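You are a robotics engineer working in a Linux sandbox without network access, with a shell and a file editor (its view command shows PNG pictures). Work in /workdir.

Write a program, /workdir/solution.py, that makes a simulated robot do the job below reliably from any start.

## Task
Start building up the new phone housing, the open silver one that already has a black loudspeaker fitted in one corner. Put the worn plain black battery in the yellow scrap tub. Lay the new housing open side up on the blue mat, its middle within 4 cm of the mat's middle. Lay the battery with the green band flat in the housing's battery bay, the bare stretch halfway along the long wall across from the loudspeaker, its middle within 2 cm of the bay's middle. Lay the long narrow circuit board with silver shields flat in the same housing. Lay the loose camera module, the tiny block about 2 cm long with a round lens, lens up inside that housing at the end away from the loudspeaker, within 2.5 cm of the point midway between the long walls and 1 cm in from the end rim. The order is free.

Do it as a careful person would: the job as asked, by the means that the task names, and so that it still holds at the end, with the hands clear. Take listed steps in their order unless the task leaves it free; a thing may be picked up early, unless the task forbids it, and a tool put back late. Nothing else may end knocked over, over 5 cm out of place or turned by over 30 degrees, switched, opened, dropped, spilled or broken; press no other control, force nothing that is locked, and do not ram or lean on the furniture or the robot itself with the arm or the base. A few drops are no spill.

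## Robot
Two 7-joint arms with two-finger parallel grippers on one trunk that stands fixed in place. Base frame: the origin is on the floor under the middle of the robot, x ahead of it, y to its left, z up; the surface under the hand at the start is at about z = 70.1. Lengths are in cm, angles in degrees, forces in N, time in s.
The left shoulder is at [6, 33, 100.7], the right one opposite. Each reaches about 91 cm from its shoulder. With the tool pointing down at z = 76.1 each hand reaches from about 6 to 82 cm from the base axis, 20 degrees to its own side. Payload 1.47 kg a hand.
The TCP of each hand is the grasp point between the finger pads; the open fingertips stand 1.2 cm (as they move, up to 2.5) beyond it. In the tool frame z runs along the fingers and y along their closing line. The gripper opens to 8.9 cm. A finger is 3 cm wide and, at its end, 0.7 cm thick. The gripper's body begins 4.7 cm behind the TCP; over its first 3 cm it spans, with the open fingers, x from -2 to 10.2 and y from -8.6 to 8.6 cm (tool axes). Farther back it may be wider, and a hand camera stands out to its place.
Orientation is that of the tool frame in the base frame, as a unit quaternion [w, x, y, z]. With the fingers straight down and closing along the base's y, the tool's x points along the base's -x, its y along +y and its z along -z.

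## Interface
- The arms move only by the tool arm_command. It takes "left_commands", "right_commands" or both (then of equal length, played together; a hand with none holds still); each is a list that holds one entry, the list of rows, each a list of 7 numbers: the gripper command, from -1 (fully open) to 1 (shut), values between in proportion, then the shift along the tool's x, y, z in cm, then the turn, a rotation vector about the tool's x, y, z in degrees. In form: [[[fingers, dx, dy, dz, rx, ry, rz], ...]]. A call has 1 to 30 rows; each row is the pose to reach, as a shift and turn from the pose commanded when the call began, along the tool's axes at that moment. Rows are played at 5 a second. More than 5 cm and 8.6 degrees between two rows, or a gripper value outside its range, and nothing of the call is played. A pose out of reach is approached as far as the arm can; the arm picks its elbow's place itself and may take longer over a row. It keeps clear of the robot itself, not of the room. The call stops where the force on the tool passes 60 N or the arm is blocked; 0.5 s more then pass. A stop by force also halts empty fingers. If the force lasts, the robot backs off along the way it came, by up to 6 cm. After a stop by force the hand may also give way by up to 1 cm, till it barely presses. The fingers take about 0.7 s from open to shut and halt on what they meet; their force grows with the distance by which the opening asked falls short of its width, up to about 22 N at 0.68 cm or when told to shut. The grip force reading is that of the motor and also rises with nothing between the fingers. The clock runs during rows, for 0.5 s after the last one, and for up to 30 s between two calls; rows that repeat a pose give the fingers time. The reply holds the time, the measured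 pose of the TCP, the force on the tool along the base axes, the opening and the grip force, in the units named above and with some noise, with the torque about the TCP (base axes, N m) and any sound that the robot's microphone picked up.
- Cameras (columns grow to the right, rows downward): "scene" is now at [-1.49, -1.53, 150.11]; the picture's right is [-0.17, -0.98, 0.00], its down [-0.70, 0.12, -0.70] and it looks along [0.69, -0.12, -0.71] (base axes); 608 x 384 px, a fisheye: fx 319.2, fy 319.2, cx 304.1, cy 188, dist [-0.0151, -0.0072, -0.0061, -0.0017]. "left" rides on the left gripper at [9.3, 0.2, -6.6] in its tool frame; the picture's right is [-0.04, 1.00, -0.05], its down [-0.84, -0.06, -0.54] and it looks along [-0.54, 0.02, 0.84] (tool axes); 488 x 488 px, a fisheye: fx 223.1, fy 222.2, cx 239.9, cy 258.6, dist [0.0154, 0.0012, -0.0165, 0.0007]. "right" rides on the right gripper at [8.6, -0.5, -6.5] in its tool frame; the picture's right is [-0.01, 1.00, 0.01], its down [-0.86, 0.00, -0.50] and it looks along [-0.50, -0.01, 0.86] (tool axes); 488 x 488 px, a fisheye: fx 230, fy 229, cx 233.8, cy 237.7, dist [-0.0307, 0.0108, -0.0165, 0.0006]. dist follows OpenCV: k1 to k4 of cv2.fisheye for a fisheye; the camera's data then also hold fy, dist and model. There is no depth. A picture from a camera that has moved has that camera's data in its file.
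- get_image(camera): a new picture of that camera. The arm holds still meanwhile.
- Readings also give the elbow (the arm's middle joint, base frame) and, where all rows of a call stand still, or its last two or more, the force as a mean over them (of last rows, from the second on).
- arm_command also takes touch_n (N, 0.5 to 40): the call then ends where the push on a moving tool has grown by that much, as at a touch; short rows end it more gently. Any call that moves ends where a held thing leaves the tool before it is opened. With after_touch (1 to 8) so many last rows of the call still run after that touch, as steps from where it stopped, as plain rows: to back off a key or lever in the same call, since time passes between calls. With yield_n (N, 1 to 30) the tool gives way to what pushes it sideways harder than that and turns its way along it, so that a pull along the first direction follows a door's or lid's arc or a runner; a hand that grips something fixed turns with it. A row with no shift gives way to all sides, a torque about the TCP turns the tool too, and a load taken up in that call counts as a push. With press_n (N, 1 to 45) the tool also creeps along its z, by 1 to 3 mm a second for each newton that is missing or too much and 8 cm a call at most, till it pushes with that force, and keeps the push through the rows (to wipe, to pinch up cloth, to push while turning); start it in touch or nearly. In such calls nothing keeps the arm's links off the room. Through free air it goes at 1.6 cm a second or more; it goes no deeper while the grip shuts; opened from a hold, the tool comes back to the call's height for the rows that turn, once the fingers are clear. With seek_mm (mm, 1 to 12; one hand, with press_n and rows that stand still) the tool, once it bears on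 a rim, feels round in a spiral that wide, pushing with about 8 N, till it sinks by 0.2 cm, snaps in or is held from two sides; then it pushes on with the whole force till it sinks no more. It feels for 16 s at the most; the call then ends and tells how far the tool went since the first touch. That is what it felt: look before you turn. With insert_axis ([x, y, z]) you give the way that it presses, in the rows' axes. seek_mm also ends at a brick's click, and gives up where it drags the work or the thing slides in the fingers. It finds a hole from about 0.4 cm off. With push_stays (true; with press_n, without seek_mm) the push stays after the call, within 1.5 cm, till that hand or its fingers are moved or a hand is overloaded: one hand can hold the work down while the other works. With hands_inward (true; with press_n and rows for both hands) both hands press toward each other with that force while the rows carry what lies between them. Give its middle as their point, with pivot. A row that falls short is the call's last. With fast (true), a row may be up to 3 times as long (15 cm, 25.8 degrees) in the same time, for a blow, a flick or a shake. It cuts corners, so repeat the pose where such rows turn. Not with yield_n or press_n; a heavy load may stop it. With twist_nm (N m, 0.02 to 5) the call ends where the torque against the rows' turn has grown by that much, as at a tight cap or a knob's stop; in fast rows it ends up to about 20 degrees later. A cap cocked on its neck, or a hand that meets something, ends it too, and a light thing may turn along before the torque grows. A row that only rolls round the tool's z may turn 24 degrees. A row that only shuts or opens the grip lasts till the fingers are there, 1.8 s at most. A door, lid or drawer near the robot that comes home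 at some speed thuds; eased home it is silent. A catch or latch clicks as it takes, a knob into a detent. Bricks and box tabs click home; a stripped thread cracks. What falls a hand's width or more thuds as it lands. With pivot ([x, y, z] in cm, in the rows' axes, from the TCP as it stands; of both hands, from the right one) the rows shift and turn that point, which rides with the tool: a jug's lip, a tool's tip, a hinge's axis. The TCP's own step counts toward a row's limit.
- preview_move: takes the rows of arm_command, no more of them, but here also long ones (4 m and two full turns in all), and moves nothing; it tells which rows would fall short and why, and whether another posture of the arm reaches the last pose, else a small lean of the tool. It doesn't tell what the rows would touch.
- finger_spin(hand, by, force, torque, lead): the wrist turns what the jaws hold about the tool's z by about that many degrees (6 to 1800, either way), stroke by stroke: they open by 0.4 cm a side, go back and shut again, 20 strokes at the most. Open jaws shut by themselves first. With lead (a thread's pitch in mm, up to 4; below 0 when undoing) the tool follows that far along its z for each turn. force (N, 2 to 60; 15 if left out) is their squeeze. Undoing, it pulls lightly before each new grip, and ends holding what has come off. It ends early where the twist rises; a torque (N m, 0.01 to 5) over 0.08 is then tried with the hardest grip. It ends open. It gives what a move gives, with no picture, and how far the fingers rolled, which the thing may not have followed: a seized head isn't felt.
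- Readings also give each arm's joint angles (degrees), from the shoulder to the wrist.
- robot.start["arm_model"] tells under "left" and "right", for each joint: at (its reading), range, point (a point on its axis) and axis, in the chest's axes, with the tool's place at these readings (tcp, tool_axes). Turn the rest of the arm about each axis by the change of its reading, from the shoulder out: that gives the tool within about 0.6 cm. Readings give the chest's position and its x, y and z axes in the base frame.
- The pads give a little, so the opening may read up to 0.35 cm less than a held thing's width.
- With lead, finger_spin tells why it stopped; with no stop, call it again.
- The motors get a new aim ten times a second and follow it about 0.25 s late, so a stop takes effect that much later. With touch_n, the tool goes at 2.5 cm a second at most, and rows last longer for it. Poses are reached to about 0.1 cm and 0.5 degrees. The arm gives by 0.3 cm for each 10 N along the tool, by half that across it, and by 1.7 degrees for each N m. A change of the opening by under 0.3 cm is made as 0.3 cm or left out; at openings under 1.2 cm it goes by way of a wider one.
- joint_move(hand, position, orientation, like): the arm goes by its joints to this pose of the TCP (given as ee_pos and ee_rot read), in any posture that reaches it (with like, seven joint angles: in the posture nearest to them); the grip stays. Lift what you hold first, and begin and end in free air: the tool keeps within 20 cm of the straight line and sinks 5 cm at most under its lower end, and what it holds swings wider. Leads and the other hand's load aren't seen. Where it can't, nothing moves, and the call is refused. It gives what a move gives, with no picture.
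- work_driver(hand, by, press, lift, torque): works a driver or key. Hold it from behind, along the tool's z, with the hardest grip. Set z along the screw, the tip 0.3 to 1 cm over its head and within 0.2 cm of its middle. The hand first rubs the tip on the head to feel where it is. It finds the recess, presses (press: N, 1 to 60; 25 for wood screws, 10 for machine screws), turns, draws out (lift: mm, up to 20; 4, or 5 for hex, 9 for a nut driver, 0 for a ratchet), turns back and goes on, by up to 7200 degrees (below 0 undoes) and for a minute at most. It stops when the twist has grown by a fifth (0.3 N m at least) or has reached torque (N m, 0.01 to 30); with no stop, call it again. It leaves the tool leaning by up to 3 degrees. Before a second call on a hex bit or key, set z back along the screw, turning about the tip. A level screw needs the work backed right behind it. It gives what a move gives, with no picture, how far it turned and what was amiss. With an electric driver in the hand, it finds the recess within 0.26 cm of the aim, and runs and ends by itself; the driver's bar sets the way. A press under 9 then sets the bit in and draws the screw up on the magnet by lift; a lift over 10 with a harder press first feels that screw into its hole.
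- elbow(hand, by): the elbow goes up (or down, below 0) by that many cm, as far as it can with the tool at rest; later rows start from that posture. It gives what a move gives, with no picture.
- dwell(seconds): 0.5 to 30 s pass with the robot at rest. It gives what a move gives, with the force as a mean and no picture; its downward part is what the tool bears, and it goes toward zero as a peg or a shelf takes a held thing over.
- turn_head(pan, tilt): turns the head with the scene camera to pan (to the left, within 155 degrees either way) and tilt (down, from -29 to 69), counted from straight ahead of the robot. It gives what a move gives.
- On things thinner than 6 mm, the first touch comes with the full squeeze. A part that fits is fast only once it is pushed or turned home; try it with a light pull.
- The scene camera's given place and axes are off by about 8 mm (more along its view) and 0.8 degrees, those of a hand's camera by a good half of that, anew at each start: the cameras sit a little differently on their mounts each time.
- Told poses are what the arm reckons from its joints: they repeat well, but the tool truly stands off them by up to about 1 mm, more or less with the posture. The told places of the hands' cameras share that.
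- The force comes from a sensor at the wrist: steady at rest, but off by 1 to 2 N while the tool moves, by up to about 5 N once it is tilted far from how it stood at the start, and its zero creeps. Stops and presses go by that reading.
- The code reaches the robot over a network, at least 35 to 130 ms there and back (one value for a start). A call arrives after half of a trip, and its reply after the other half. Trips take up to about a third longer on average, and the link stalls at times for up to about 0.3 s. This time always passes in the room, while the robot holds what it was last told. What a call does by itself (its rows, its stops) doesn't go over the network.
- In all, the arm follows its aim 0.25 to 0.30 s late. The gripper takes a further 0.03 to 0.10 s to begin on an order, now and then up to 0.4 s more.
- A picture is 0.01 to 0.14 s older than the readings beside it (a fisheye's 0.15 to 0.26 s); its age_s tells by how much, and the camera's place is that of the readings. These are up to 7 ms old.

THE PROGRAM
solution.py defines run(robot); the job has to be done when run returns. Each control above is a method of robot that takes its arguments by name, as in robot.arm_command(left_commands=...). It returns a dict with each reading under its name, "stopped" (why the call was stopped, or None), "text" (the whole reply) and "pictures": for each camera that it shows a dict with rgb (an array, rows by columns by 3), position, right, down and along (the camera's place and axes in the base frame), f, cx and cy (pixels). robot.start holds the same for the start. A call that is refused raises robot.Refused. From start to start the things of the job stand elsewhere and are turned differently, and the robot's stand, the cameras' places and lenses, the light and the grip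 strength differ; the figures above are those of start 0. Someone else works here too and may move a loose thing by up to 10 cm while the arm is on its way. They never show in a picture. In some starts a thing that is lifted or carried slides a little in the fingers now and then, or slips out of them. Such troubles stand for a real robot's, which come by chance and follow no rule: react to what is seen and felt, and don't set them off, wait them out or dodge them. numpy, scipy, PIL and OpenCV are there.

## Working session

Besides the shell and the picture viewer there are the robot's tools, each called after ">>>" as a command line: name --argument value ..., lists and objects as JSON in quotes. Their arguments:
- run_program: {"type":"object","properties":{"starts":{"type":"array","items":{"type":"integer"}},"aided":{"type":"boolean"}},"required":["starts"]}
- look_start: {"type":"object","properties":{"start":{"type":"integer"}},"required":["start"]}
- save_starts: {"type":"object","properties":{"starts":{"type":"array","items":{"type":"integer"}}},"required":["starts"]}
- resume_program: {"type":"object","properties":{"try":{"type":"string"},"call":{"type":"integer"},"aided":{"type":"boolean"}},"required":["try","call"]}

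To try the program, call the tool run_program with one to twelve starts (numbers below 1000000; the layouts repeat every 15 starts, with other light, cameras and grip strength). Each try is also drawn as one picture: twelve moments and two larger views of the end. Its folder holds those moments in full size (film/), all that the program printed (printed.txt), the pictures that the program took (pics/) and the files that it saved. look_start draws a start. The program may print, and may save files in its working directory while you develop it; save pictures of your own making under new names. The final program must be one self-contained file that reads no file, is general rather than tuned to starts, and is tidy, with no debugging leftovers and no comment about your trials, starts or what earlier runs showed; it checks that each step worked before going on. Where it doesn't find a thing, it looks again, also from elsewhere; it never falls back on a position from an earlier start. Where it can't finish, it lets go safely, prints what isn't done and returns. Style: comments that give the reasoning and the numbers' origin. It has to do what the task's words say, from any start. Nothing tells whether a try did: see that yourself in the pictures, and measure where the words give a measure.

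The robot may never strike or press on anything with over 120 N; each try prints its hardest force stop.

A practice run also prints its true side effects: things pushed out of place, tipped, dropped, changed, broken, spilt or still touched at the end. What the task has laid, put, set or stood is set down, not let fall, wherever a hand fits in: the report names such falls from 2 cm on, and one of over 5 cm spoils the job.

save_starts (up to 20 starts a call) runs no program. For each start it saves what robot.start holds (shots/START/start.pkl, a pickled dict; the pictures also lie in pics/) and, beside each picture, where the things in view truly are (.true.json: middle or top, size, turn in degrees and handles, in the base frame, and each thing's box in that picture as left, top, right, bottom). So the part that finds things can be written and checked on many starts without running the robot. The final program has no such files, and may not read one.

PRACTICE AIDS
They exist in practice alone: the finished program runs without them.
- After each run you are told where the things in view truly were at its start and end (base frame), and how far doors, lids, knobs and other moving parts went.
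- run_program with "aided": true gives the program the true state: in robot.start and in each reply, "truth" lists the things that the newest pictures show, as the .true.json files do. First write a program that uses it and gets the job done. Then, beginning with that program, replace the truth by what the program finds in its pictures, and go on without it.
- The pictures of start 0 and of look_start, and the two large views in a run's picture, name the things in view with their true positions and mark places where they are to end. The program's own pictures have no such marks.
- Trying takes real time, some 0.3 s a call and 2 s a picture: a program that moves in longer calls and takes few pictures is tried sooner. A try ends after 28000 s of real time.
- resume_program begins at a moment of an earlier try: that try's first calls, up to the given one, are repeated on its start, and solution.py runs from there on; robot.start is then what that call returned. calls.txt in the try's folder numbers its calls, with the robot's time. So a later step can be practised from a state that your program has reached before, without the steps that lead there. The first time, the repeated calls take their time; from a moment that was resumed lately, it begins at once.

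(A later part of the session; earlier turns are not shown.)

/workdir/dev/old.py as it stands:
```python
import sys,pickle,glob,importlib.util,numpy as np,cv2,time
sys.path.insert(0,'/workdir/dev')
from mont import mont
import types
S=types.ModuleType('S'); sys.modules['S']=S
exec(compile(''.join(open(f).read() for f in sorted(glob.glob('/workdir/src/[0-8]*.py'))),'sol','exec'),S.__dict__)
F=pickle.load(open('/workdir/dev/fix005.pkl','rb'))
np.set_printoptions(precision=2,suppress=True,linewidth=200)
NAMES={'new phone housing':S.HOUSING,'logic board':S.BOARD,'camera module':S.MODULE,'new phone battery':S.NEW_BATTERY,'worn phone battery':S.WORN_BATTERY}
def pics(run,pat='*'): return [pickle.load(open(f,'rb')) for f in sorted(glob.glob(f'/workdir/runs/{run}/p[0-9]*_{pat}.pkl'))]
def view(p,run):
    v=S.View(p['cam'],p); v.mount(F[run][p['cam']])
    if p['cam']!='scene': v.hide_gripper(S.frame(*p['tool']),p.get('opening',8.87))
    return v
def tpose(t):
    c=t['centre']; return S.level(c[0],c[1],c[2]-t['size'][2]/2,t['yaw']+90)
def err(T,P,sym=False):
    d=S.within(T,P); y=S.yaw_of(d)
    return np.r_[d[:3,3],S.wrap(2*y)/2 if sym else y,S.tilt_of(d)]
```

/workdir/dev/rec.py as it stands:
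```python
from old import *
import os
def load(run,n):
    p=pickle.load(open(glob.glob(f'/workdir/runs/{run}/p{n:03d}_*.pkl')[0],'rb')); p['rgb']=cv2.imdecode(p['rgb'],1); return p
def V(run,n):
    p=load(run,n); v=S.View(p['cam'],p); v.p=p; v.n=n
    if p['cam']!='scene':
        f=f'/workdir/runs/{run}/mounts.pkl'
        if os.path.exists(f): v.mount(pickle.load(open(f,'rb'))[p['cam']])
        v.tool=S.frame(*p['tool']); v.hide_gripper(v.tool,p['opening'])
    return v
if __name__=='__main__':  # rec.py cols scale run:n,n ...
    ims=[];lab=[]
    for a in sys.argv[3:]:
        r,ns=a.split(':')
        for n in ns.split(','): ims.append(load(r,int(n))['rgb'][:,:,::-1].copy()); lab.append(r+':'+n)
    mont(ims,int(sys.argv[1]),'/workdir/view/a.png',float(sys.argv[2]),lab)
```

```bash
cd /workdir/dev && sed 's/ el \[.*//' ../runs/010_start1/log.txt | awk '$1>=50 && $1<=190' | grep -v '= plan\|lies_right\| 6 -> \| 4 -> ' | cut -c1-150 | sed -n 1,100p
```

```text
 50  88.1 = calibrate [v1 v2 v3 v4 v5 ..] <58.53 11.30 70.10 y-0.9 t0.0> -> {left:[ 0.18  0.35 -0.53 -0.28 -0.11  0.47] right:[ 0.3   0.54 -0.76  0.01
 50  88.1 = find_mat [v1 v2 v3 v4 v5 ..] 70.10 -> [<46.14 11.93 70.10 y-0.8 t0.0> 30.69 45.53] (0.2s) 
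 50  88.1 PRELOAD 0.12
 51 103.0       . arm_c r [ 32.27 -38.11 102.89] o 8.88 F [-0.2 -0.1  0.1] M [ 0.02 -0.04  0.01]
 52 104.3       . elbow l [ 31.96  38.02 102.9 ] o 8.84 F [ 0.  -0.3  0. ] M [ 0.04 -0.01 -0.01]
 52 104.3    ! left hand out of reach, approached as far as the arm can: row 1
 53 107.4       . arm_c l [45.31  2.99 78.86] o 8.88 F [ 0.4 -0.2  0.5] M [ 0.03  0.05 -0.02]
 56 110.4       . arm_c l [39.79  7.25 78.89] o 8.84 F [ 0.  -0.2  0.1] M [ 0.04  0.   -0.01]
 58 111.5 = locate  worn battery -> <49.21 0.21 70.07 y170.7 t5.6> (1.7s) ERR [ 0.19  0.02 -0.08] yaw -0.3 truetilt 0
 58 111.5 > pick  worn battery <49.21 0.21 70.07 y170.7 t5.6> left G(0,0,0,4.2) <0.00 0.00 2.38 y180.0 t0.0>
 59 114.4       . arm_c l [48.93 -0.19 78.79] o 5.24 F [ 0.   0.1 -0.3] M [ 0.01  0.01 -0.01]
 60 117.4       . arm_c l [49.1  -0.17 74.31] o 5.24 F [ 0.  -0.2  0.1] M [ 0.03  0.   -0.02]
 60 117.4 = feel left <49.07 -0.18 74.27 y-9.3 t5.6> -> 0.04 (0.0s) 
 62 118.5    fit worn battery [v15] 3 -> [0.91 <49.26 0.15 70.07 y170.1 t5.6>] moved 0.08 ERR [ 0.13  0.07 -0.08] yaw -0.9 truetilt 0
 62 118.5    fit worn battery/o [v15] 3 -> [0.92 <49.22 0.17 70.07 y170.2 t5.6>] moved 0.04 ERR [ 0.17  0.06 -0.08] yaw -0.8 truetilt 0
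 63 121.2       . arm_c l [49.18 -0.04 72.64] o 5.24 F [ 0.  -0.1  0.7] M [ 0.02  0.   -0.02]
 64 122.5       . arm_c l [49.18 -0.05 72.63] o 5.24 F [0.1 0.3 1.1] M [ 0.03  0.01 -0.03]
 64 122.5 = feel left <49.14 0.01 72.28 y-9.3 t5.6> -> 0.35 (0.0s) 
 65 123.3       . arm_c l [49.18 -0.07 72.62] o 5.24 F [-0.2  0.3  2.3] M [ 0.01  0.04 -0.04]
 66 124.2       . arm_c l [49.18 -0.06 72.63] o 5.24 F [ 0.3 -0.1  0.9] M [ 0.03  0.   -0.01]
 67 125.6       . arm_c l [49.16 -0.16 72.74] o 3.40 F [-0.7 -1.9  2.6] M [-0.06  0.01 -0.01]
 68 127.1       . arm_c l [49.18 -0.05 72.65] o 5.28 F [-0.1 -0.2  0. ] M [ 0.02 -0.02 -0.02]
 68 127.1 PRINT setback the fingers didn't close on the worn battery
 68 127.1 PRELOAD 0.12
 69 128.8       . arm_c l [49.19 -0.06 78.82] o 5.28 F [-0.1 -0.3 -0.1] M [ 0.03 -0.02 -0.02]
 70 130.6       . arm_c l [45.21  3.22 78.78] o 8.88 F [ 0.  -0.1  0.1] M [ 0.03  0.   -0.01]
 73 133.0       . arm_c l [39.7   7.45 78.74] o 8.88 F [ 0.  -0.2 -0.4] M [ 0.03  0.   -0.03]
 75 134.1 = locate  worn battery -> <49.27 0.46 70.04 y170.4 t4.9> (0.4s) ERR [ 0.13 -0.03 -0.11] yaw 0.4 truetilt 0
 75 134.1 > pick  worn battery <49.27 0.46 70.04 y170.4 t4.9> left G(-2,0,0,4.2) <-2.00 0.00 2.38 y180.0 t0.0>
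 76 136.2       . arm_c l [51.1  -0.25 78.82] o 5.28 F [ 0.1 -0.5  0. ] M [ 0.06  0.   -0.02]
 77 139.2       . arm_c l [51.12 -0.21 74.28] o 5.28 F [ 0.  -0.2  0.1] M [ 0.03 -0.01 -0.01]
 77 139.2 = feel left <51.11 -0.21 74.29 y-9.6 t4.9> -> -0.01 (0.0s) 
 79 140.3    fit worn battery [v18] 3 -> [0.91 <49.31 0.41 70.04 y170.0 t4.9>] moved 0.06 ERR [ 0.09  0.   -0.11] yaw -0.0 truetilt 0
 79 140.3    fit worn battery/o [v18] 3 -> [0.93 <49.27 0.43 70.04 y170.0 t4.9>] moved 0.03 ERR [ 0.13 -0.01 -0.11] yaw -0.0 truetilt 0
 80 143.1       . arm_c l [51.19 -0.1  72.59] o 5.28 F [0.  0.  0.4] M [ 0.01  0.   -0.02]
 81 144.5       . arm_c l [51.19 -0.1  72.6 ] o 5.28 F [-0.3  0.1  0.6] M [ 0.   -0.02 -0.02]
 81 144.5 = feel left <51.17 -0.05 72.30 y-9.6 t4.9> -> 0.31 (0.0s) 
 82 145.3       . arm_c l [51.2  -0.1  72.58] o 5.28 F [-0.6  0.4  2.1] M [-0.02  0.02 -0.04]
 83 146.2       . arm_c l [51.2  -0.1  72.59] o 5.28 F [-0.1  0.   0.8] M [-0.01 -0.03 -0.02]
 84 147.6       . arm_c l [51.2  -0.22 72.73] o 3.40 F [-0.8 -1.5  2.6] M [-0.02  0.02  0.01]
 85 149.0       . arm_c l [51.16 -0.07 72.61] o 5.32 F [-0.1 -0.1  0. ] M [ 0.01 -0.01 -0.02]
 85 149.0 PRINT setback the fingers didn't close on the worn battery
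 85 149.0 PRELOAD 0.12
 86 151.4       . arm_c l [51.17 -0.06 78.74] o 5.32 F [ 0.  -0.1 -0.1] M [ 0.02  0.   -0.02]
 87 153.1       . arm_c l [45.35  3.5  78.72] o 8.88 F [-0.1 -0.3 -0.2] M [ 0.04  0.   -0.01]
 90 155.4       . arm_c l [39.81  7.66 78.69] o 8.88 F [ 0.1  0.1 -0.5] M [ 0.    0.02 -0.03]
 92 156.5 = locate  worn battery -> <49.30 0.67 70.05 y171.5 t5.0> (0.4s) ERR [ 0.11 -0.06 -0.1 ] yaw 0.5 truetilt 0
 92 156.5 > pick  worn battery <49.30 0.67 70.05 y171.5 t5.0> left G(2,0,0,4.2) <2.00 0.00 2.38 y180.0 t0.0>
 93 158.5       . arm_c l [47.1   0.62 78.79] o 5.28 F [-0.2  0.  -0.2] M [ 0.   -0.03 -0.02]
 94 161.6       . arm_c l [47.21  0.63 74.24] o 5.28 F [ 0.  -0.2 -0.1] M [ 0.03  0.   -0.02]
 94 161.6 = feel left <47.18 0.63 74.21 y-8.5 t5.0> -> 0.02 (0.0s) 
 96 162.7    fit worn battery [v21] 3 -> [0.93 <49.36 0.62 70.04 y170.9 t5.0>] moved 0.09 ERR [ 0.04 -0.01 -0.11] yaw -0.1 truetilt 0
 96 162.7    fit worn battery/o [v21] 3 -> [0.92 <49.33 0.63 70.04 y171.0 t5.0>] moved 0.06 ERR [ 0.07 -0.02 -0.11] yaw 0.0 truetilt 0
 97 165.5       . arm_c l [47.23  0.7  72.59] o 5.28 F [0.1 0.  0.5] M [ 0.03  0.02 -0.01]
 98 166.8       . arm_c l [47.23  0.71 72.59] o 5.28 F [-0.3  0.4  0.9] M [ 0.03  0.   -0.03]
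 98 166.8 = feel left <47.25 0.79 72.22 y-8.5 t5.0> -> 0.37 (0.0s) 
 99 167.6       . arm_c l [47.23  0.7  72.58] o 5.28 F [-0.5  0.4  2.1] M [ 0.    0.03 -0.04]
100 168.5       . arm_c l [47.23  0.7  72.59] o 5.28 F [ 0.2 -0.2  0.7] M [ 0.04  0.   -0.01]
101 169.9       . arm_c l [47.2   0.6  72.76] o 3.40 F [-0.6 -1.5  2.7] M [ 0.02  0.02 -0.01]
102 171.3       . arm_c l [47.2   0.81 72.57] o 5.32 F [ 0.  -0.3  0. ] M [ 0.04  0.01 -0.01]
102 171.3 PRINT setback the fingers didn't close on the worn battery
102 171.3 PRELOAD -0.02
103 173.0       . arm_c l [47.18  0.7  78.9 ] o 5.32 F [-0.5 -0.4 -0.3] M [ 0.06 -0.07 -0.02]
104 174.7       . arm_c l [45.32  3.63 78.68] o 8.88 F [ 0.  -0.2 -0.2] M [ 0.03  0.01 -0.02]
107 177.0       . arm_c l [39.8   7.89 78.66] o 8.88 F [-0.3 -0.2  0. ] M [ 0.03 -0.04 -0.01]
109 178.1 = locate  worn battery -> <49.34 0.83 70.02 y171.6 t4.9> (0.4s) ERR [ 0.16 -0.01 -0.13] yaw 0.6 truetilt 0
109 178.1 > pick  worn battery <49.34 0.83 70.02 y171.6 t4.9> left G(-4,0,0,4.2) <-4.00 0.00 2.38 y180.0 t0.0>
110 180.2       . arm_c l [53.15 -0.25 78.76] o 5.28 F [ 0.  -0.1 -0.1] M [ 0.    0.   -0.02]
111 183.2       . arm_c l [53.16 -0.02 74.26] o 5.28 F [-0.1 -0.2  0. ] M [ 0.03 -0.03 -0.02]
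111 183.2 = feel left <53.19 -0.09 74.29 y-8.4 t4.9> -> -0.03 (0.0s) 
113 184.3    fit worn battery [v24] 3 -> [0.88 <49.33 0.80 70.02 y171.2 t4.9>] moved 0.04 ERR [ 0.17  0.03 -0.13] yaw 0.2 truetilt 0
113 184.3    fit worn battery/o [v24] 3 -> [0.92 <49.29 0.82 70.02 y171.2 t4.9>] moved 0.05 ERR [ 0.21  0.01 -0.13] yaw 0.2 truetilt 0
114 187.3       . arm_c l [53.26 -0.   72.56] o 5.28 F [-0.1 -0.1  0.7] M [ 0.02  0.02 -0.02]
115 188.7       . arm_c l [53.27  0.02 72.54] o 5.28 F [ 0.2 -0.1  1.1] M [ 0.   -0.01 -0.02]
115 188.7 = feel left <53.24 0.07 72.30 y-8.4 t4.9> -> 0.24 (0.0s) 
116 189.5       . arm_c l [53.25 -0.01 72.57] o 5.28 F [-0.3 -0.3  0.9] M [ 0.    0.   -0.02]
117 190.3       . arm_c l [53.25  0.04 72.66] o 5.28 F [-0.1 -0.2 -0.2] M [ 0.03 -0.02 -0.02]
118 191.8       . arm_c l [53.26 -0.01 72.74] o 3.40 F [ 0.  -1.3  1.3] M [ 0.   -0.01  0.  ]
119 193.2       . arm_c l [53.26 -0.02 72.74] o 5.32 F [ 0.  -0.1  0. ] M [ 0.02  0.   -0.01]
119 193.2 PRINT setback the fingers didn't close on the worn battery
119 193.2 PRELOAD -0.02
120 194.8       . arm_c l [53.22  0.01 78.73] o 5.32 F [ 0.  -0.2 -0.1] M [ 0.03  0.01 -0.02]
121 196.5       . arm_c l [45.43  3.87 78.72] o 8.88 F [ 0.1  0.  -0.2] M [ 0.    0.   -0.02]
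124 198.8       . arm_c l [39.82  8.   78.72] o 8.88 F [ 0.2 -0.4 -0.3] M [ 0.05  0.03 -0.01]
126 199.9 = locate  worn battery -> <49.33 1.07 70.06 y174.0 t5.1> (0.4s) ERR [ 0.18 -0.05 -0.09] yaw -0.0 truetilt 0
126 199.9 > pick  worn battery <49.33 1.07 70.06 y174.0 t5.1> left G(4,0,0,4.2) <4.00 0.00 2.38 y180.0 t0.0>
127 201.9       . arm_c l [45.19  1.04 78.83] o 5.28 F [-0.4 -0.2 -0.4] M [ 0.04 -0.05 -0.03]
128 204.9       . arm_c l [45.26  1.18 74.16] o 5.28 F [-0.1 -0.2  0. ] M [ 0.03 -0.02 -0.02]
128 204.9 = feel left <45.25 1.13 74.21 y-6.0 t5.1> -> -0.05 (0.0s) 
130 206.0    fit worn battery [v27] 3 -> [0.94 <49.42 1.01 70.06 y173.5 t5.1>] moved 0.10 ERR [ 0.08 -0.   -0.09] yaw -0.5 truetilt 0
130 206.0    fit worn battery/o [v27] 3 -> [0.93 <49.38 1.02 70.06 y173.6 t5.1>] moved 0.07 ERR [ 0.12 -0.01 -0.09] yaw -0.4 truetilt 0
131 208.8       . arm_c l [45.33  1.24 72.63] o 5.28 F [0.  0.5 0.8] M [ 0.01  0.   -0.03]
132 210.2       . arm_c l [45.33  1.25 72.6 ] o 5.28 F [ 0.5 -0.3  1.1] M [0.02 0.   0.01]
132 210.2 = feel left <45.30 1.30 72.22 y-6.0 t5.1> -> 0.39 (0.0s) 
133 211.0       . arm_c l [45.33  1.25 72.6 ] o 5.28 F [ 0.4 -0.3  1.2] M [0.01 0.   0.  ]
134 212.0       . arm_c l [45.26  1.26 72.75] o 5.28 F [-0.1 -0.1 -0.2] M [ 0.02 -0.02 -0.02]
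135 213.4       . arm_c l [45.28  1.13 72.99] o 3.40 F [-1.1 -1.   3.5] M [-0.03  0.09 -0.03]
136 214.9       . arm_c l [45.26  1.23 72.77] o 5.32 F [ 0.1 -0.4 -0.2] M [ 0.07  0.02 -0.02]
136 214.9 PRINT setback the fingers didn't close on the worn battery
137 216.5       . arm_c l [45.28  1.22 78.81] o 5.32 F [-0.1 -0.2 -0.3] M [ 0.03 -0.03 -0.03]
```

```bash
cd /workdir/dev && sed 's/ el \[.*//; s/arm_c //; s/(0.0s)//' ../runs/010_start1/log.txt | awk '$1>=137 && $1<=300' | grep -v '= plan\|lies_right\| fit \|= feel\|elbow\|out of reach\|o 8\.8' | cut -c1-130 | sed -n 1,110p
```

```text
137 216.5       . l [45.28  1.22 78.81] o 5.32 F [-0.1 -0.2 -0.3] M [ 0.03 -0.03 -0.03]
143 221.6 = locate  worn battery -> <49.38 1.10 70.06 y-6.3 t5.0> (0.4s) ERR [ 0.12  0.02 -0.09] yaw 0.7 truetilt 0
143 221.6 BEFORE the worn battery [49.5, 1.1, 70.3] y83.0 t0 0 -3 10
143 221.6 > slide  worn battery <49.38 1.10 70.06 y-6.3 t5.0> <49.38 -1.90 70.06 y3.7 t5.0>
146 229.7       . r [49.53  1.08 79.11] o 0.00 F [ 0.2 -0.1  0.6] M [0.02 0.01 0.  ]
147 234.6       . r [49.32  1.05 72.88] o 0.00 F [0.  0.1 0.2] M [0.01 0.02 0.01]
148 239.6       . r [49.28 -2.2  72.59] o 0.00 F [0.1 0.3 0. ] M [-0.05  0.01  0.01]
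149 241.2       . r [49.26 -2.15 79.07] o 0.00 F [0.1 0.2 0.1] M [-0.04  0.02  0.01]
155 247.3 = locate  worn battery -> <49.44 1.00 70.00 y-5.7 t0.0> (0.4s) ERR [ 0.06  0.01 -0.15] yaw 0.3 truetilt 0
155 247.3 AFTER the worn battery [49.5, 1.0, 70.3] y84.0 t0
161 254.5 = locate  new battery -> <70.38 -15.74 69.76 y-6.4 t0.0> (1.7s) ERR [-0.02  0.06 -0.09] yaw -0.4 truetilt 0
161 254.5 BEFORE the new battery [70.4, -15.8, 70.0] y-96.0 t0 0 2 0
161 254.5 > slide  new battery <70.38 -15.74 69.76 y-6.4 t0.0> <70.38 -13.74 69.76 y-6.4 t0.0>
162 256.4       . r [ 70.38 -15.66  79.04] o 0.00 F [-0.4  0.2  0.7] M [-0.01 -0.08  0.  ]
163 261.8       . r [ 70.48 -15.76  72.57] o 0.00 F [-0.1 -0.4  0.7] M [0.06 0.   0.01]
164 265.2       . r [ 70.37 -13.78  72.58] o 0.00 F [ 0.1 -0.2  2.8] M [-0.01 -0.02  0.  ]
165 267.0       . r [ 70.32 -13.74  78.93] o 0.00 F [-0.3  0.4  0.2] M [-0.07 -0.04  0.  ]
171 272.6 = locate  new battery -> <70.32 -13.74 69.79 y-6.4 t0.0> (0.4s) ERR [-0.08  0.05 -0.06] yaw -0.4 truetilt 0
171 272.6 AFTER the new battery [70.4, -13.8, 70.0] y-96.0 t0
178 289.5 = locate  circuit board -> <72.22 8.48 69.82 y-84.2 t0.0> (6.4s) ERR [ 0.01 -0.08 -0.03] yaw -0.2 truetilt 0
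178 289.5 BEFORE the circuit board [72.3, 8.5, 70.0] y-174.0 t0 -2 0 0
178 289.5 > slide  circuit board <72.22 8.48 69.82 y-84.2 t0.0> <70.22 8.48 69.82 y-84.2 t0.0>
179 294.1       . l [71.41  8.12 79.07] o 0.00 F [ 0.  -0.3 -0.2] M [ 0.05  0.01 -0.02]
180 299.3       . l [71.37  8.12 72.55] o 0.00 F [-0.2  0.   0.4] M [ 0.02  0.   -0.01]
181 302.7       . l [69.42  8.04 72.5 ] o 0.00 F [ 0.9 -0.3  2.9] M [ 0.07  0.02 -0.03]
182 304.5       . l [69.4   8.06 78.85] o 0.00 F [ 0.2 -0.2 -0.2] M [ 0.03  0.04 -0.02]
188 311.3 = locate  circuit board -> <70.27 8.38 69.88 y-84.3 t0.0> (1.2s) ERR [ 0.02 -0.03  0.03] yaw -0.3 truetilt 0
188 311.3 AFTER the circuit board [70.3, 8.4, 70.0] y-174.0 t0
188 311.3 > settle  new housing
194 325.5 = locate  new housing -> <39.41 28.46 72.86 y12.7 t0.0> (8.8s) ERR [-0.09 -0.02 -0.09] yaw 0.7 truetilt 1
197 330.4 > pick  new housing <39.41 28.46 72.86 y12.7 t0.0> left G(-0.5,0,0,7.8) <-0.50 0.00 1.61 y0.0 t0.0>
206 343.0       . l [38.99 28.3  74.6 ] o 7.80 F [0.1 1.5 4.5] M [ 0.08  0.12 -0.03]
208 344.1 > carry  <46.14 11.93 70.10 y89.2 t0.0> 73.66
209 345.1       . l [38.9  28.26 75.14] o 7.80 F [-0.2  0.  -0.6] M [-0.01 -0.02 -0.01]
210 347.9       . l [46.01 11.5  75.29] o 7.80 F [-0.3 -0.2 -0.7] M [ 0.02 -0.02 -0.01]
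211 349.9       . l [46.16 11.43 72.86] o 7.80 F [-0.2 -0.2 -0.5] M [ 0.03 -0.02  0.  ]
213 351.0    inhand v45 0.96 change <0.02 0.00 -0.08 y0.0 t1.1> ERR [0.04 0.05 0.04] yaw 0.3 truetilt 1 | nominal ERR [0.02 0.05 0
213 351.0 > carry  <46.14 11.93 71.20 y89.2 t0.0> 71.20
214 353.0       . l [46.14 11.4  72.77] o 7.80 F [-0.1 -0.1 -0.6] M [ 0.03  0.   -0.01]
214 353.0 > lower  <46.14 11.93 70.10 y89.2 t0.0> 0.80
215 355.1       . l [46.05 11.43 71.98] o 7.80 F [ 0.   0.  -0.1] M [-0.01  0.    0.  ]
216 356.4       . l [46.15 11.43 71.96] o 7.80 F [ 0.1  0.  -0.6] M [0.   0.03 0.  ]
217 358.0       . l [46.11 11.41 71.93] o 8.32 F [-0.2 -0.2 -0.2] M [ 0.04 -0.01 -0.01]
218 359.6       . l [46.06 11.36 77.99] o 8.32 F [-0.4  0.1 -0.4] M [ 0.   -0.03 -0.02]
224 367.2 = locate  new housing -> <46.02 11.94 70.09 y89.0 t0.0> (1.9s) ERR [0.04 0.08 0.04] yaw -0.0 truetilt 0
224 367.2 = locate  new housing -> <46.02 11.94 70.09 y89.0 t0.0> (1.8s) ERR [0.04 0.08 0.04] yaw -0.0 truetilt 0
230 376.8 = locate  circuit board -> <70.26 8.39 69.84 y-84.3 t0.0> (1.2s) ERR [ 0.01 -0.04 -0.01] yaw -0.3 truetilt 0
230 376.8 > pick  circuit board <70.26 8.39 69.84 y-84.3 t0.0> left G(0.3,-0.87,0,1.75) <0.30 -0.87 2.52 y0.0 t0.0>
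231 380.6       . l [69.46  8.01 79.11] o 2.56 F [ 0.1 -0.2 -0.2] M [0.03 0.02 0.  ]
232 383.7       . l [69.44  7.96 74.33] o 2.56 F [-0.1  0.  -0.3] M [ 0.   -0.01 -0.01]
235 388.2       . l [69.42  8.06 72.35] o 2.60 F [-0.3 -0.1  0.2] M [ 0.    0.01 -0.01]
236 389.0       . l [69.43  8.06 72.35] o 2.60 F [-0.4  0.2  1.6] M [-0.01  0.04 -0.02]
237 390.5       . l [69.44  8.04 72.36] o 1.80 F [-0.1 -0.2  2.6] M [0.15 0.05 0.02]
239 391.6 > carry  <48.16 14.42 70.15 y92.0 t0.0> 73.55
240 393.2       . l [69.44  8.07 75.97] o 1.80 F [-0.1  0.1 -0.8] M [ 0.   -0.01 -0.01]
241 398.7       . l [49.45 14.53 76.09] o 1.00 F [ 0.2 -0.1  0.2] M [ 0.02  0.04 -0.01]
241 398.7    ! stopped in row 26 (left hand): the held thing left the tool; the commanded pose is now the measured one
241 398.7 PRINT setback the circuit board slipped out of the fingers
241 398.7 > settle  circuit board
242 399.8       . l [49.33 14.63 79.06] o 1.00 F [-0.3  0.  -0.7] M [ 0.01 -0.02 -0.01]
248 407.3 = locate  new housing -> <46.01 11.94 70.07 y88.9 t0.0> (2.0s) ERR [0.04 0.09 0.02] yaw -0.1 truetilt 0
248 407.3 = locate  circuit board -> <50.14 13.69 70.69 y88.3 t15.3> (1.2s) ERR [-0.01  0.26  0.04] yaw 0.3 truetilt 19
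248 407.3 > pick  circuit board <50.14 13.69 70.69 y88.3 t15.3> left G(0.3,-0.87,0,1.75) <0.30 -0.87 2.52 y180.0 t0.0>
249 413.3       . l [52.19 13.97 79.08] o 2.60 F [ 0.2 -0.1 -0.3] M [0.   0.05 0.  ]
250 416.1       . l [52.16 13.88 74.78] o 2.56 F [-0.1  0.1 -0.3] M [-0.02  0.02  0.01]
253 420.6       . l [51.71 13.96 72.97] o 2.56 F [-0.6  0.2  1. ] M [0.02 0.03 0.  ]
254 422.1       . l [51.74 13.94 72.95] o 2.56 F [-0.8  0.1  1.2] M [ 0.04  0.04 -0.01]
255 422.9       . l [51.75 13.94 72.93] o 2.56 F [-0.4  0.1  1.9] M [0.03 0.04 0.  ]
256 424.4       . l [51.8  13.94 73.06] o 0.96 F [-0.1  0.5  5.4] M [ 0.09  0.1  -0.02]
257 426.6       . l [51.79 13.94 73.11] o 2.56 F [-0.1  0.  -0.5] M [ 0.    0.03 -0.01]
257 426.6 PRINT Trying again: the fingers didn't close on the circuit board
258 428.1       . l [51.68 13.99 78.67] o 2.56 F [-0.1  0.2 -0.5] M [-0.02  0.03  0.01]
264 434.1 = locate  new housing -> <46.01 11.94 70.05 y89.0 t0.0> (1.8s) ERR [0.04 0.09 0.  ] yaw -0.0 truetilt 0
264 434.1 = locate  circuit board -> <50.17 13.70 70.68 y86.9 t13.7> (1.1s) ERR [-0.01  0.23  0.13] yaw 0.9 truetilt 18
264 434.1 > pick  circuit board <50.17 13.70 70.68 y86.9 t13.7> left G(-3.5,-0.87,0,1.75) <-3.50 -0.87 2.52 y180.0 t0.0>
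265 439.8       . l [51.89 10.27 79.04] o 2.60 F [ 0.2  0.3 -0.3] M [-0.05  0.04  0.01]
266 442.6       . l [51.9  10.14 74.91] o 2.60 F [ 0.2 -0.1 -0.5] M [0.01 0.06 0.  ]
269 447.3       . l [51.42 10.15 72.93] o 2.56 F [-0.4  0.2  0.6] M [-0.01  0.03  0.01]
270 448.1       . l [51.43 10.15 72.91] o 2.56 F [-0.5  0.2  1.8] M [0.01 0.04 0.02]
271 449.8       . l [51.55 10.1  73.02] o 0.96 F [ 1.3 -0.2  4.1] M [ 0.08  0.02 -0.02]
272 452.0       . l [51.52 10.11 73.06] o 2.60 F [ 0.1 -0.1 -0.5] M [0.   0.06 0.  ]
272 452.0 PRINT Trying again: the fingers didn't close on the circuit board
273 453.5       . l [51.36 10.15 78.72] o 2.60 F [ 0.   0.1 -0.8] M [ 0.    0.04 -0.01]
279 459.5 = locate  new housing -> <45.92 11.96 70.09 y88.5 t0.0> (2.0s) ERR [0.06 0.08 0.04] yaw -0.5 truetilt 0
279 459.5 = locate  circuit board -> <50.02 13.64 70.73 y88.3 t18.2> (1.1s) ERR [0.03 0.18 0.08] yaw 0.3 truetilt 21
279 459.5 > pick  circuit board <50.02 13.64 70.73 y88.3 t18.2> left G(1.7,-0.87,0,1.75) <1.70 -0.87 2.52 y180.0 t0.0>
280 465.3       . l [52.3  15.24 78.88] o 2.52 F [ 0.2  0.  -0.5] M [-0.01  0.07  0.01]
281 468.1       . l [52.34 15.32 74.74] o 2.52 F [ 0.2  0.  -0.4] M [0.   0.07 0.  ]
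284 472.5       . l [51.76 15.28 73.01] o 2.52 F [-0.1 -0.1  0.8] M [ 0.02  0.03 -0.01]
285 473.9       . l [51.69 15.31 73.01] o 2.52 F [0.1 0.1 0.5] M [0.01 0.05 0.01]
286 474.7       . l [51.71 15.31 72.98] o 2.52 F [-0.4  0.2  2.2] M [0.01 0.02 0.02]
287 476.4       . l [51.83 15.29 73.04] o 0.84 F [0.9 0.  3.2] M [ 0.04  0.07 -0.01]
288 477.8       . l [51.68 15.33 72.94] o 2.56 F [-0.7  0.1  1.1] M [0.   0.1  0.01]
288 477.8 PRINT Trying again: the fingers didn't close on the circuit board
289 479.4       . l [51.71 15.29 78.93] o 2.56 F [ 0.1 -0.1 -0.4] M [0.01 0.06 0.  ]
295 485.6 = locate  new housing -> <45.44 11.79 70.08 y91.4 t0.0> (1.9s) ERR [-0.01  0.06  0.03] yaw 0.4 truetilt 0
295 485.6 = locate  circuit board -> <49.45 13.66 70.73 y90.7 t18.8> (1.1s) ERR [-0.04  0.15  0.08] yaw 0.7 truetilt 20
298 491.4 > pick  circuit board <49.45 13.66 70.73 y90.7 t18.8> left G(5.1,0,0,3.5) <5.10 0.00 2.45 y180.0 t0.0>
299 494.6       . l [50.86 18.9  78.75] o 4.32 F [-0.2  0.1 -0.9] M [-0.02  0.03  0.01]
300 497.2       . l [50.77 18.75 74.88] o 4.32 F [ 0.   0.1 -0.4] M [-0.02  0.05  0.  ]
```

```bash
cd /workdir/dev && sed 's/ el \[.*//; s/arm_c //; s/(0.0s)//' ../runs/010_start2/log.txt | awk '$1>=50' | grep  'locate\|PRINT\|inhand\|BEFORE\|AFTER\|> slide\|> pick\|left the tool\|is_there' | cut -c1-160 | sed -n 1,70p
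```

```text
 53  97.6 = locate  worn battery -> <50.07 -0.76 70.89 y0.5 t4.6> (1.7s) ERR [-0.03  0.04  0.04] yaw 0.5 truetilt 0
 53  97.6 > pick  worn battery <50.07 -0.76 70.89 y0.5 t4.6> left G(0,0,0,4.2) <0.00 0.00 2.38 y0.0 t0.0>
 65 118.9 PRINT setback the fingers didn't close on the worn battery
 73 130.5 = locate  worn battery -> <50.10 -1.16 70.87 y0.5 t0.0> (0.4s) ERR [0.   0.04 0.02] yaw 0.5 truetilt 0
 73 130.5 > pick  worn battery <50.10 -1.16 70.87 y0.5 t0.0> right G(-2,0,0,4.2) <-2.00 0.00 2.38 y0.0 t0.0>
 88 150.8    inhand v20 0.97 change <-0.05 0.00 -0.02 y-0.0 t0.1> ERR [-0.05  0.01 -0.03] yaw -0.2 truetilt 0 | nominal ERR [-0.01  0.01 -0.01] yaw -0.2 truetil
 92 155.2    inhand v21 0.95 change <-0.05 0.00 -0.18 y0.0 t2.8> ERR [-0.05  0.06  0.01] yaw 0.0 truetilt 3 | nominal ERR [0.   0.06 0.2 ] yaw 0.0 truetilt 3
 94 159.7 PRINT setback the worn battery slipped out of the fingers
101 166.9 = locate  worn battery -> <49.93 1.64 70.85 y-22.2 t0.0> (0.4s) ERR [0.01 0.05 0.  ] yaw -0.2 truetilt 0
101 166.9 > pick  worn battery <49.93 1.64 70.85 y-22.2 t0.0> left G(0,0,0,4.2) <0.00 0.00 2.38 y0.0 t0.0>
114 188.2    ! stopped in row 4 (left hand): the held thing left the tool; the commanded pose is now the measured one
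114 188.2 PRINT setback the worn battery slipped out of the fingers
121 195.0 = locate  worn battery -> <46.94 7.78 70.87 y2.9 t5.1> (0.4s) ERR [-0.06 -0.02  0.02] yaw -0.1 truetilt 0
121 195.0 > pick  worn battery <46.94 7.78 70.87 y2.9 t5.1> left G(0,0,0,4.2) <0.00 0.00 2.38 y0.0 t0.0>
131 210.7 PRINT setback the fingers didn't close on the worn battery
138 218.0 = locate  worn battery -> <46.97 7.43 70.88 y3.1 t5.5> (0.4s) ERR [-0.02  0.03  0.03] yaw 0.1 truetilt 0
138 218.0 > pick  worn battery <46.97 7.43 70.88 y3.1 t5.5> left G(-2,0,0,4.2) <-2.00 0.00 2.38 y0.0 t0.0>
148 233.5 PRINT setback the fingers didn't close on the worn battery
155 240.6 = locate  worn battery -> <47.02 7.01 70.84 y3.7 t5.2> (0.4s) ERR [ 0.02  0.01 -0.01] yaw -0.3 truetilt 0
155 240.6 BEFORE the worn battery [47.0, 7.0, 71.0] y-86.0 t0 0 -3 10
155 240.6 > slide  worn battery <47.02 7.01 70.84 y3.7 t5.2> <47.02 4.01 70.84 y13.7 t5.2>
165 259.8 = locate  worn battery -> <47.05 4.54 70.88 y9.7 t0.0> (0.4s) ERR [-0.05  0.05  0.03] yaw -0.3 truetilt 0
165 259.8 AFTER the worn battery [47.1, 4.5, 71.0] y-80.0 t0
171 267.4 = locate  new battery -> <72.28 5.23 70.59 y-9.5 t0.0> (1.8s) ERR [-0.02  0.02 -0.06] yaw -0.5 truetilt 0
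171 267.4 BEFORE the new battery [72.3, 5.2, 70.8] y-99.0 t0 0 2 0
171 267.4 > slide  new battery <72.28 5.23 70.59 y-9.5 t0.0> <72.28 7.23 70.59 y-9.5 t0.0>
181 285.2 = locate  new battery -> <72.19 7.14 70.60 y-9.5 t0.0> (0.5s) ERR [-0.02  0.04 -0.05] yaw -0.5 truetilt 0
181 285.2 AFTER the new battery [72.2, 7.1, 70.8] y-99.0 t0
181 285.2 = locate  circuit board -> <70.81 13.02 70.70 y-23.5 t0.0> (6.6s) ERR [-0.    0.02  0.15] yaw -0.5 truetilt 0
181 285.2 BEFORE the circuit board [70.8, 13.0, 70.7] y-113.0 t0 -2 0 0
181 285.2 > slide  circuit board <70.81 13.02 70.70 y-23.5 t0.0> <68.81 13.02 70.70 y-23.5 t0.0>
191 311.2 = locate  circuit board -> <69.16 12.91 70.62 y-23.5 t0.0> (1.1s) ERR [-0.04 -0.01  0.07] yaw -0.5 truetilt 0
191 311.2 AFTER the circuit board [69.2, 12.9, 70.7] y-113.0 t0
197 324.2 = locate  new housing -> <43.10 28.48 73.68 y13.3 t0.0> (8.5s) ERR [-0.   -0.02 -0.07] yaw 0.3 truetilt 1
200 329.9 > pick  new housing <43.10 28.48 73.68 y13.3 t0.0> left G(-0.5,0,0,7.8) <-0.50 0.00 1.61 y0.0 t0.0>
215 349.8    inhand v47 0.93 change <-0.09 -0.00 0.01 y-0.0 t0.7> ERR [-0.    0.01  0.13] yaw -0.6 truetilt 1 | nominal ERR [0.09 0.01 0.12] yaw -0.6 truetilt 1
226 364.6 = locate  new housing -> <47.24 13.07 71.10 y71.7 t0.0> (1.8s) ERR [-0.18  0.11  0.05] yaw -0.3 truetilt 1
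226 364.6 = locate  new housing -> <47.24 13.07 71.10 y71.7 t0.0> (1.8s) ERR [-0.18  0.11  0.05] yaw -0.3 truetilt 1
232 374.9 = locate  circuit board -> <69.15 12.91 70.69 y-23.5 t0.0> (1.2s) ERR [-0.05 -0.01  0.14] yaw -0.5 truetilt 0
232 374.9 > pick  circuit board <69.15 12.91 70.69 y-23.5 t0.0> left G(0.3,-0.87,0,1.75) <0.30 -0.87 2.52 y0.0 t0.0>
241 390.4 PRINT setback the fingers didn't close on the circuit board
248 397.6 = locate  new housing -> <47.26 13.09 71.10 y71.7 t0.0> (2.0s) ERR [-0.15  0.1   0.05] yaw -0.3 truetilt 1
254 405.4 = locate  circuit board -> <69.17 13.18 70.63 y-20.7 t0.0> (1.3s) ERR [-0.02 -0.03  0.08] yaw 0.3 truetilt 0
254 405.4 > pick  circuit board <69.17 13.18 70.63 y-20.7 t0.0> left G(-3.5,-0.87,0,1.75) <-3.50 -0.87 2.52 y0.0 t0.0>
268 427.6    inhand v59 0.80 change <0.00 0.00 0.04 y0.0 t0.6> ERR [-0.02  0.02  0.07] yaw 0.4 truetilt 0 | nominal ERR [-0.02  0.02  0.03] yaw 0.4 truetilt 0
268 427.6 = housing_is_there  v59 -> True  
278 439.7 = locate  new housing -> <47.63 12.78 71.15 y73.2 t0.0> (2.0s) ERR [-0.24  0.    0.1 ] yaw 0.2 truetilt 2
278 439.7 = locate  circuit board -> <49.60 14.67 71.32 y72.2 t5.5> (1.8s) ERR [-0.06  0.09  0.07] yaw 0.2 truetilt 5
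278 439.7 = locate  new housing -> <47.63 12.78 71.15 y73.2 t0.0> (1.8s) ERR [-0.24  0.    0.1 ] yaw 0.2 truetilt 2
284 452.2 = locate  new battery -> <72.06 7.12 70.60 y-9.8 t0.0> (0.5s) ERR [-0.04  0.02 -0.05] yaw 0.2 truetilt 0
284 452.2 > pick  new battery <72.06 7.12 70.60 y-9.8 t0.0> left G(0,0,0,4.2) <0.00 0.00 2.38 y0.0 t0.0>
299 474.4    inhand v66 0.79 change <0.09 0.00 0.05 y0.0 t0.2> ERR [0.17 0.04 0.03] yaw 0.2 truetilt 0 | nominal ERR [ 0.09  0.04 -0.02] yaw 0.2 truetilt 0
299 474.4 = housing_is_there  v66 -> False  
299 474.4 PRINT setback the place for the new battery has moved
301 478.2    ! stopped in row 8 (left hand): the held thing left the tool; the commanded pose is now the measured one
308 484.6 = locate  new housing -> <47.61 12.81 71.12 y73.1 t0.0> (1.9s) ERR [-0.21  0.03  0.07] yaw 0.1 truetilt 2
314 492.7 = locate  new battery -> <55.89 9.80 71.14 y-69.7 t6.2> (0.4s) ERR [-0.   -0.    0.09] yaw 0.3 truetilt 3
314 492.7 > pick  new battery <55.89 9.80 71.14 y-69.7 t6.2> left G(0,0,0,4.2) <0.00 0.00 2.38 y0.0 t0.0>
324 510.0 PRINT Trying again: the fingers didn't close on the new battery
331 517.4 = locate  new housing -> <47.62 12.82 71.11 y73.2 t0.0> (1.8s) ERR [-0.2   0.02  0.06] yaw 0.2 truetilt 2
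337 524.4 = locate  new battery -> <56.54 9.85 71.21 y-70.7 t0.0> (0.4s) ERR [0.06 0.02 0.06] yaw 1.3 truetilt 3
337 524.4 > pick  new battery <56.54 9.85 71.21 y-70.7 t0.0> left G(-2,0,0,4.2) <-2.00 0.00 2.38 y0.0 t0.0>
348 540.6    ! stopped in row 4 (left hand): the held thing left the tool; the commanded pose is now the measured one
348 540.6 PRINT Trying again: the new battery slipped out of the fingers
355 547.4 = locate  new housing -> <47.61 12.80 71.11 y73.2 t0.0> (1.9s) ERR [-0.22  0.03  0.06] yaw 0.2 truetilt 2
361 554.6 = locate  new battery -> <56.27 9.84 71.23 y-70.3 t5.0> (0.4s) ERR [ 0.05 -0.05  0.18] yaw 0.7 truetilt 3
361 554.6 > pick  new battery <56.27 9.84 71.23 y-70.3 t5.0> left G(0,0,0,4.2) <0.00 0.00 2.38 y0.0 t0.0>
376 576.2    inhand v84 0.80 change <0.09 -0.00 0.06 y0.0 t0.1> ERR [0.2  0.03 0.08] yaw -0.2 truetilt 2 | nominal ERR [0.11 0.04 0.02] yaw -0.2 truetilt 2
376 576.2 = housing_is_there  v84 -> True  
440 698.4 PRINT setback the new housing isn't to be found
```

```bash
cd /workdir/runs && for r in 006_start* 007_start* 008_start*; do echo $r $(grep -c 'left the tool' $r/printed.txt $r/log.txt 2>/dev/null | tr '\n' ' '); done; sed 's/ el \[.*//; s/arm_c //; s/(0.0s)//' 010_start2/log.txt | awk '($1>=78 && $1<=94) || ($1>=105 && $1<=114)|| ($1>=236 && $1<=241)' | cut -c1-190; cd ../dev; python3 rec.py 4 0.8 010_start2:19,20,21,58,59,65,66,48
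```

```text
006_start0 006_start0/printed.txt:0 006_start0/log.txt:0
006_start12 006_start12/printed.txt:0 006_start12/log.txt:0
006_start2 006_start2/printed.txt:0 006_start2/log.txt:0
006_start8 006_start8/printed.txt:0 006_start8/log.txt:0
007_start0 007_start0/printed.txt:0 007_start0/log.txt:0
007_start8 007_start8/printed.txt:0 007_start8/log.txt:1
008_start0 008_start0/printed.txt:0 008_start0/log.txt:0
008_start8 008_start8/printed.txt:0 008_start8/log.txt:0
 78 140.6       . r [48.1  -1.25 73.09] o 5.27 F [0.5 0.1 0.5] M [-0.04  0.1   0.  ]
 78 140.6 = feel right <48.10 -1.18 73.10 y0.5 t0.0> -> -0.01  
 79 141.5       . r [48.1  -1.24 73.08] o 5.33 F [-0.3 -0.1  2.6] M [-0.08  0.04 -0.02]
 80 142.3       . r [48.1  -1.25 73.08] o 5.27 F [0.4 0.1 1. ] M [-0.02  0.03  0.01]
 81 144.3       . r [48.1  -1.24 73.25] o 4.19 F [-0.1 -0.8  3.2] M [ 0.07 -0.07  0.  ]
 83 145.5 > carry  <47.10 4.84 70.87 y25.5 t0.0> 72.37
 84 146.7       . r [48.03 -1.27 74.61] o 4.19 F [ 0.2 -0.5  0. ] M [0.08 0.04 0.  ]
 85 148.2       . r [45.38  4.   74.73] o 4.19 F [ 0.3 -0.6 -0.4] M [ 0.09  0.05 -0.01]
 85 148.2 > carry  <50.10 -1.16 70.87 y0.5 t0.0> 72.37
 86 149.7       . r [48.05 -1.11 74.8 ] o 4.19 F [ 0.4  0.1 -0.5] M [ 0.    0.08 -0.01]
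 88 150.8    inhand v20 0.97 change <-0.05 0.00 -0.02 y-0.0 t0.1> ERR [-0.05  0.01 -0.03] yaw -0.2 truetilt 0 | nominal ERR [-0.01  0.01 -0.01] yaw -0.2 truetilt 0
 88 150.8 > carry  <47.10 4.84 70.87 y25.5 t0.0> 72.37
 89 152.6       . r [45.37  3.96 74.77] o 4.19 F [ 0.5 -0.3 -0.4] M [0.05 0.08 0.  ]
 89 152.6 > carry  <50.10 -1.16 70.87 y0.5 t0.0> 72.37
 90 154.0       . r [48.11 -1.19 74.72] o 4.19 F [ 0.3 -0.6 -0.3] M [0.09 0.06 0.  ]
 92 155.2    inhand v21 0.95 change <-0.05 0.00 -0.18 y0.0 t2.8> ERR [-0.05  0.06  0.01] yaw 0.0 truetilt 3 | nominal ERR [0.   0.06 0.2 ] yaw 0.0 truetilt 3
 92 155.2 > lower  <50.10 -1.16 70.87 y0.5 t0.0> 1
 93 157.8       . r [48.14 -1.14 73.68] o 3.13 F [ 0.2 -0.3  0.2] M [0.05 0.03 0.  ]
 94 159.7       . r [48.07 -1.06 73.7 ] o 3.41 F [ 0.1 -0.2  0.8] M [ 0.06  0.02 -0.01]
 94 159.7 = feel right <48.10 -1.18 73.25 y0.5 t0.0> 0.30 -> 0.45  
 94 159.7 PRINT setback the worn battery slipped out of the fingers
 94 159.7 PRELOAD 0.12
106 177.5    fit worn battery [v24] 3 -> [0.96 <49.87 1.65 70.85 y-22.5 t0.0>] moved 0.06 ERR [-0.05  0.04  0.  ] yaw -0.5 truetilt 0
106 177.5    fit worn battery/o [v24] 3 -> [0.95 <49.90 1.65 70.85 y-22.3 t0.0>] moved 0.03 ERR [-0.02  0.05  0.  ] yaw -0.3 truetilt 0
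107 180.7       . l [49.92  1.64 73.12] o 5.27 F [-0.3 -0.1  0.5] M [ 0.04 -0.03  0.  ]
107 180.7 = feel left <49.93 1.64 73.08 y-22.2 t0.0> -> 0.04  
108 181.5       . l [49.94  1.62 73.11] o 5.27 F [-0.6  0.2  2.2] M [ 0.02 -0.05 -0.01]
109 182.4       . l [49.92  1.63 73.12] o 5.27 F [ 0.  -0.2  0.6] M [ 0.02 -0.04  0.  ]
110 184.1       . l [49.96  1.58 73.28] o 4.19 F [ 1.3 -0.7  2.7] M [ 0.05 -0.04  0.  ]
112 185.2 > carry  <46.93 7.64 70.85 y2.8 t0.0> 72.35
113 186.5       . l [49.91  1.67 74.56] o 4.19 F [ 0.1 -0.2  0.2] M [0.04 0.01 0.  ]
114 188.2       . l [47.    7.63 74.8 ] o 3.35 F [-0.3  0.   0.1] M [ 0.01 -0.06  0.  ]
114 188.2    ! stopped in row 4 (left hand): the held thing left the tool; the commanded pose is now the measured one
114 188.2 PRINT setback the worn battery slipped out of the fingers
114 188.2 PRELOAD -0.02
236 381.9    fit circuit board [v52] 3 -> [0.71 <69.16 12.90 70.69 y-23.6 t0.0>] moved 0.01 ERR [-0.04 -0.02  0.14] yaw -0.6 truetilt 0
236 381.9    fit circuit board/o [v52] 3 -> [0.27 <68.91 13.01 70.69 y-22.3 t0.0>] moved 0.27 ERR [-0.31 -0.01  0.14] yaw 0.7 truetilt 0
237 385.1       . l [69.18 11.95 73.42] o 2.60 F [0.5 0.  1.8] M [-0.02  0.07  0.  ]
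238 386.5       . l [69.16 11.99 73.42] o 2.60 F [ 0.  -0.3  2.3] M [ 0.06  0.04 -0.01]
238 386.5 = feel left <69.08 11.99 73.19 y-23.5 t0.0> -> 0.23  
239 387.4       . l [69.17 11.98 73.41] o 2.60 F [ 0.1 -0.3  2.8] M [ 0.02  0.03 -0.01]
240 388.9       . l [69.09 11.87 73.41] o 0.99 F [ 0.4 -0.5  3.9] M [-0.07  0.05 -0.03]
241 390.4       . l [69.11 12.   73.4 ] o 2.60 F [0.8 0.4 3.2] M [-0.01  0.05  0.  ]
241 390.4 PRINT setback the fingers didn't close on the circuit board
241 390.4 > settle  circuit board
```

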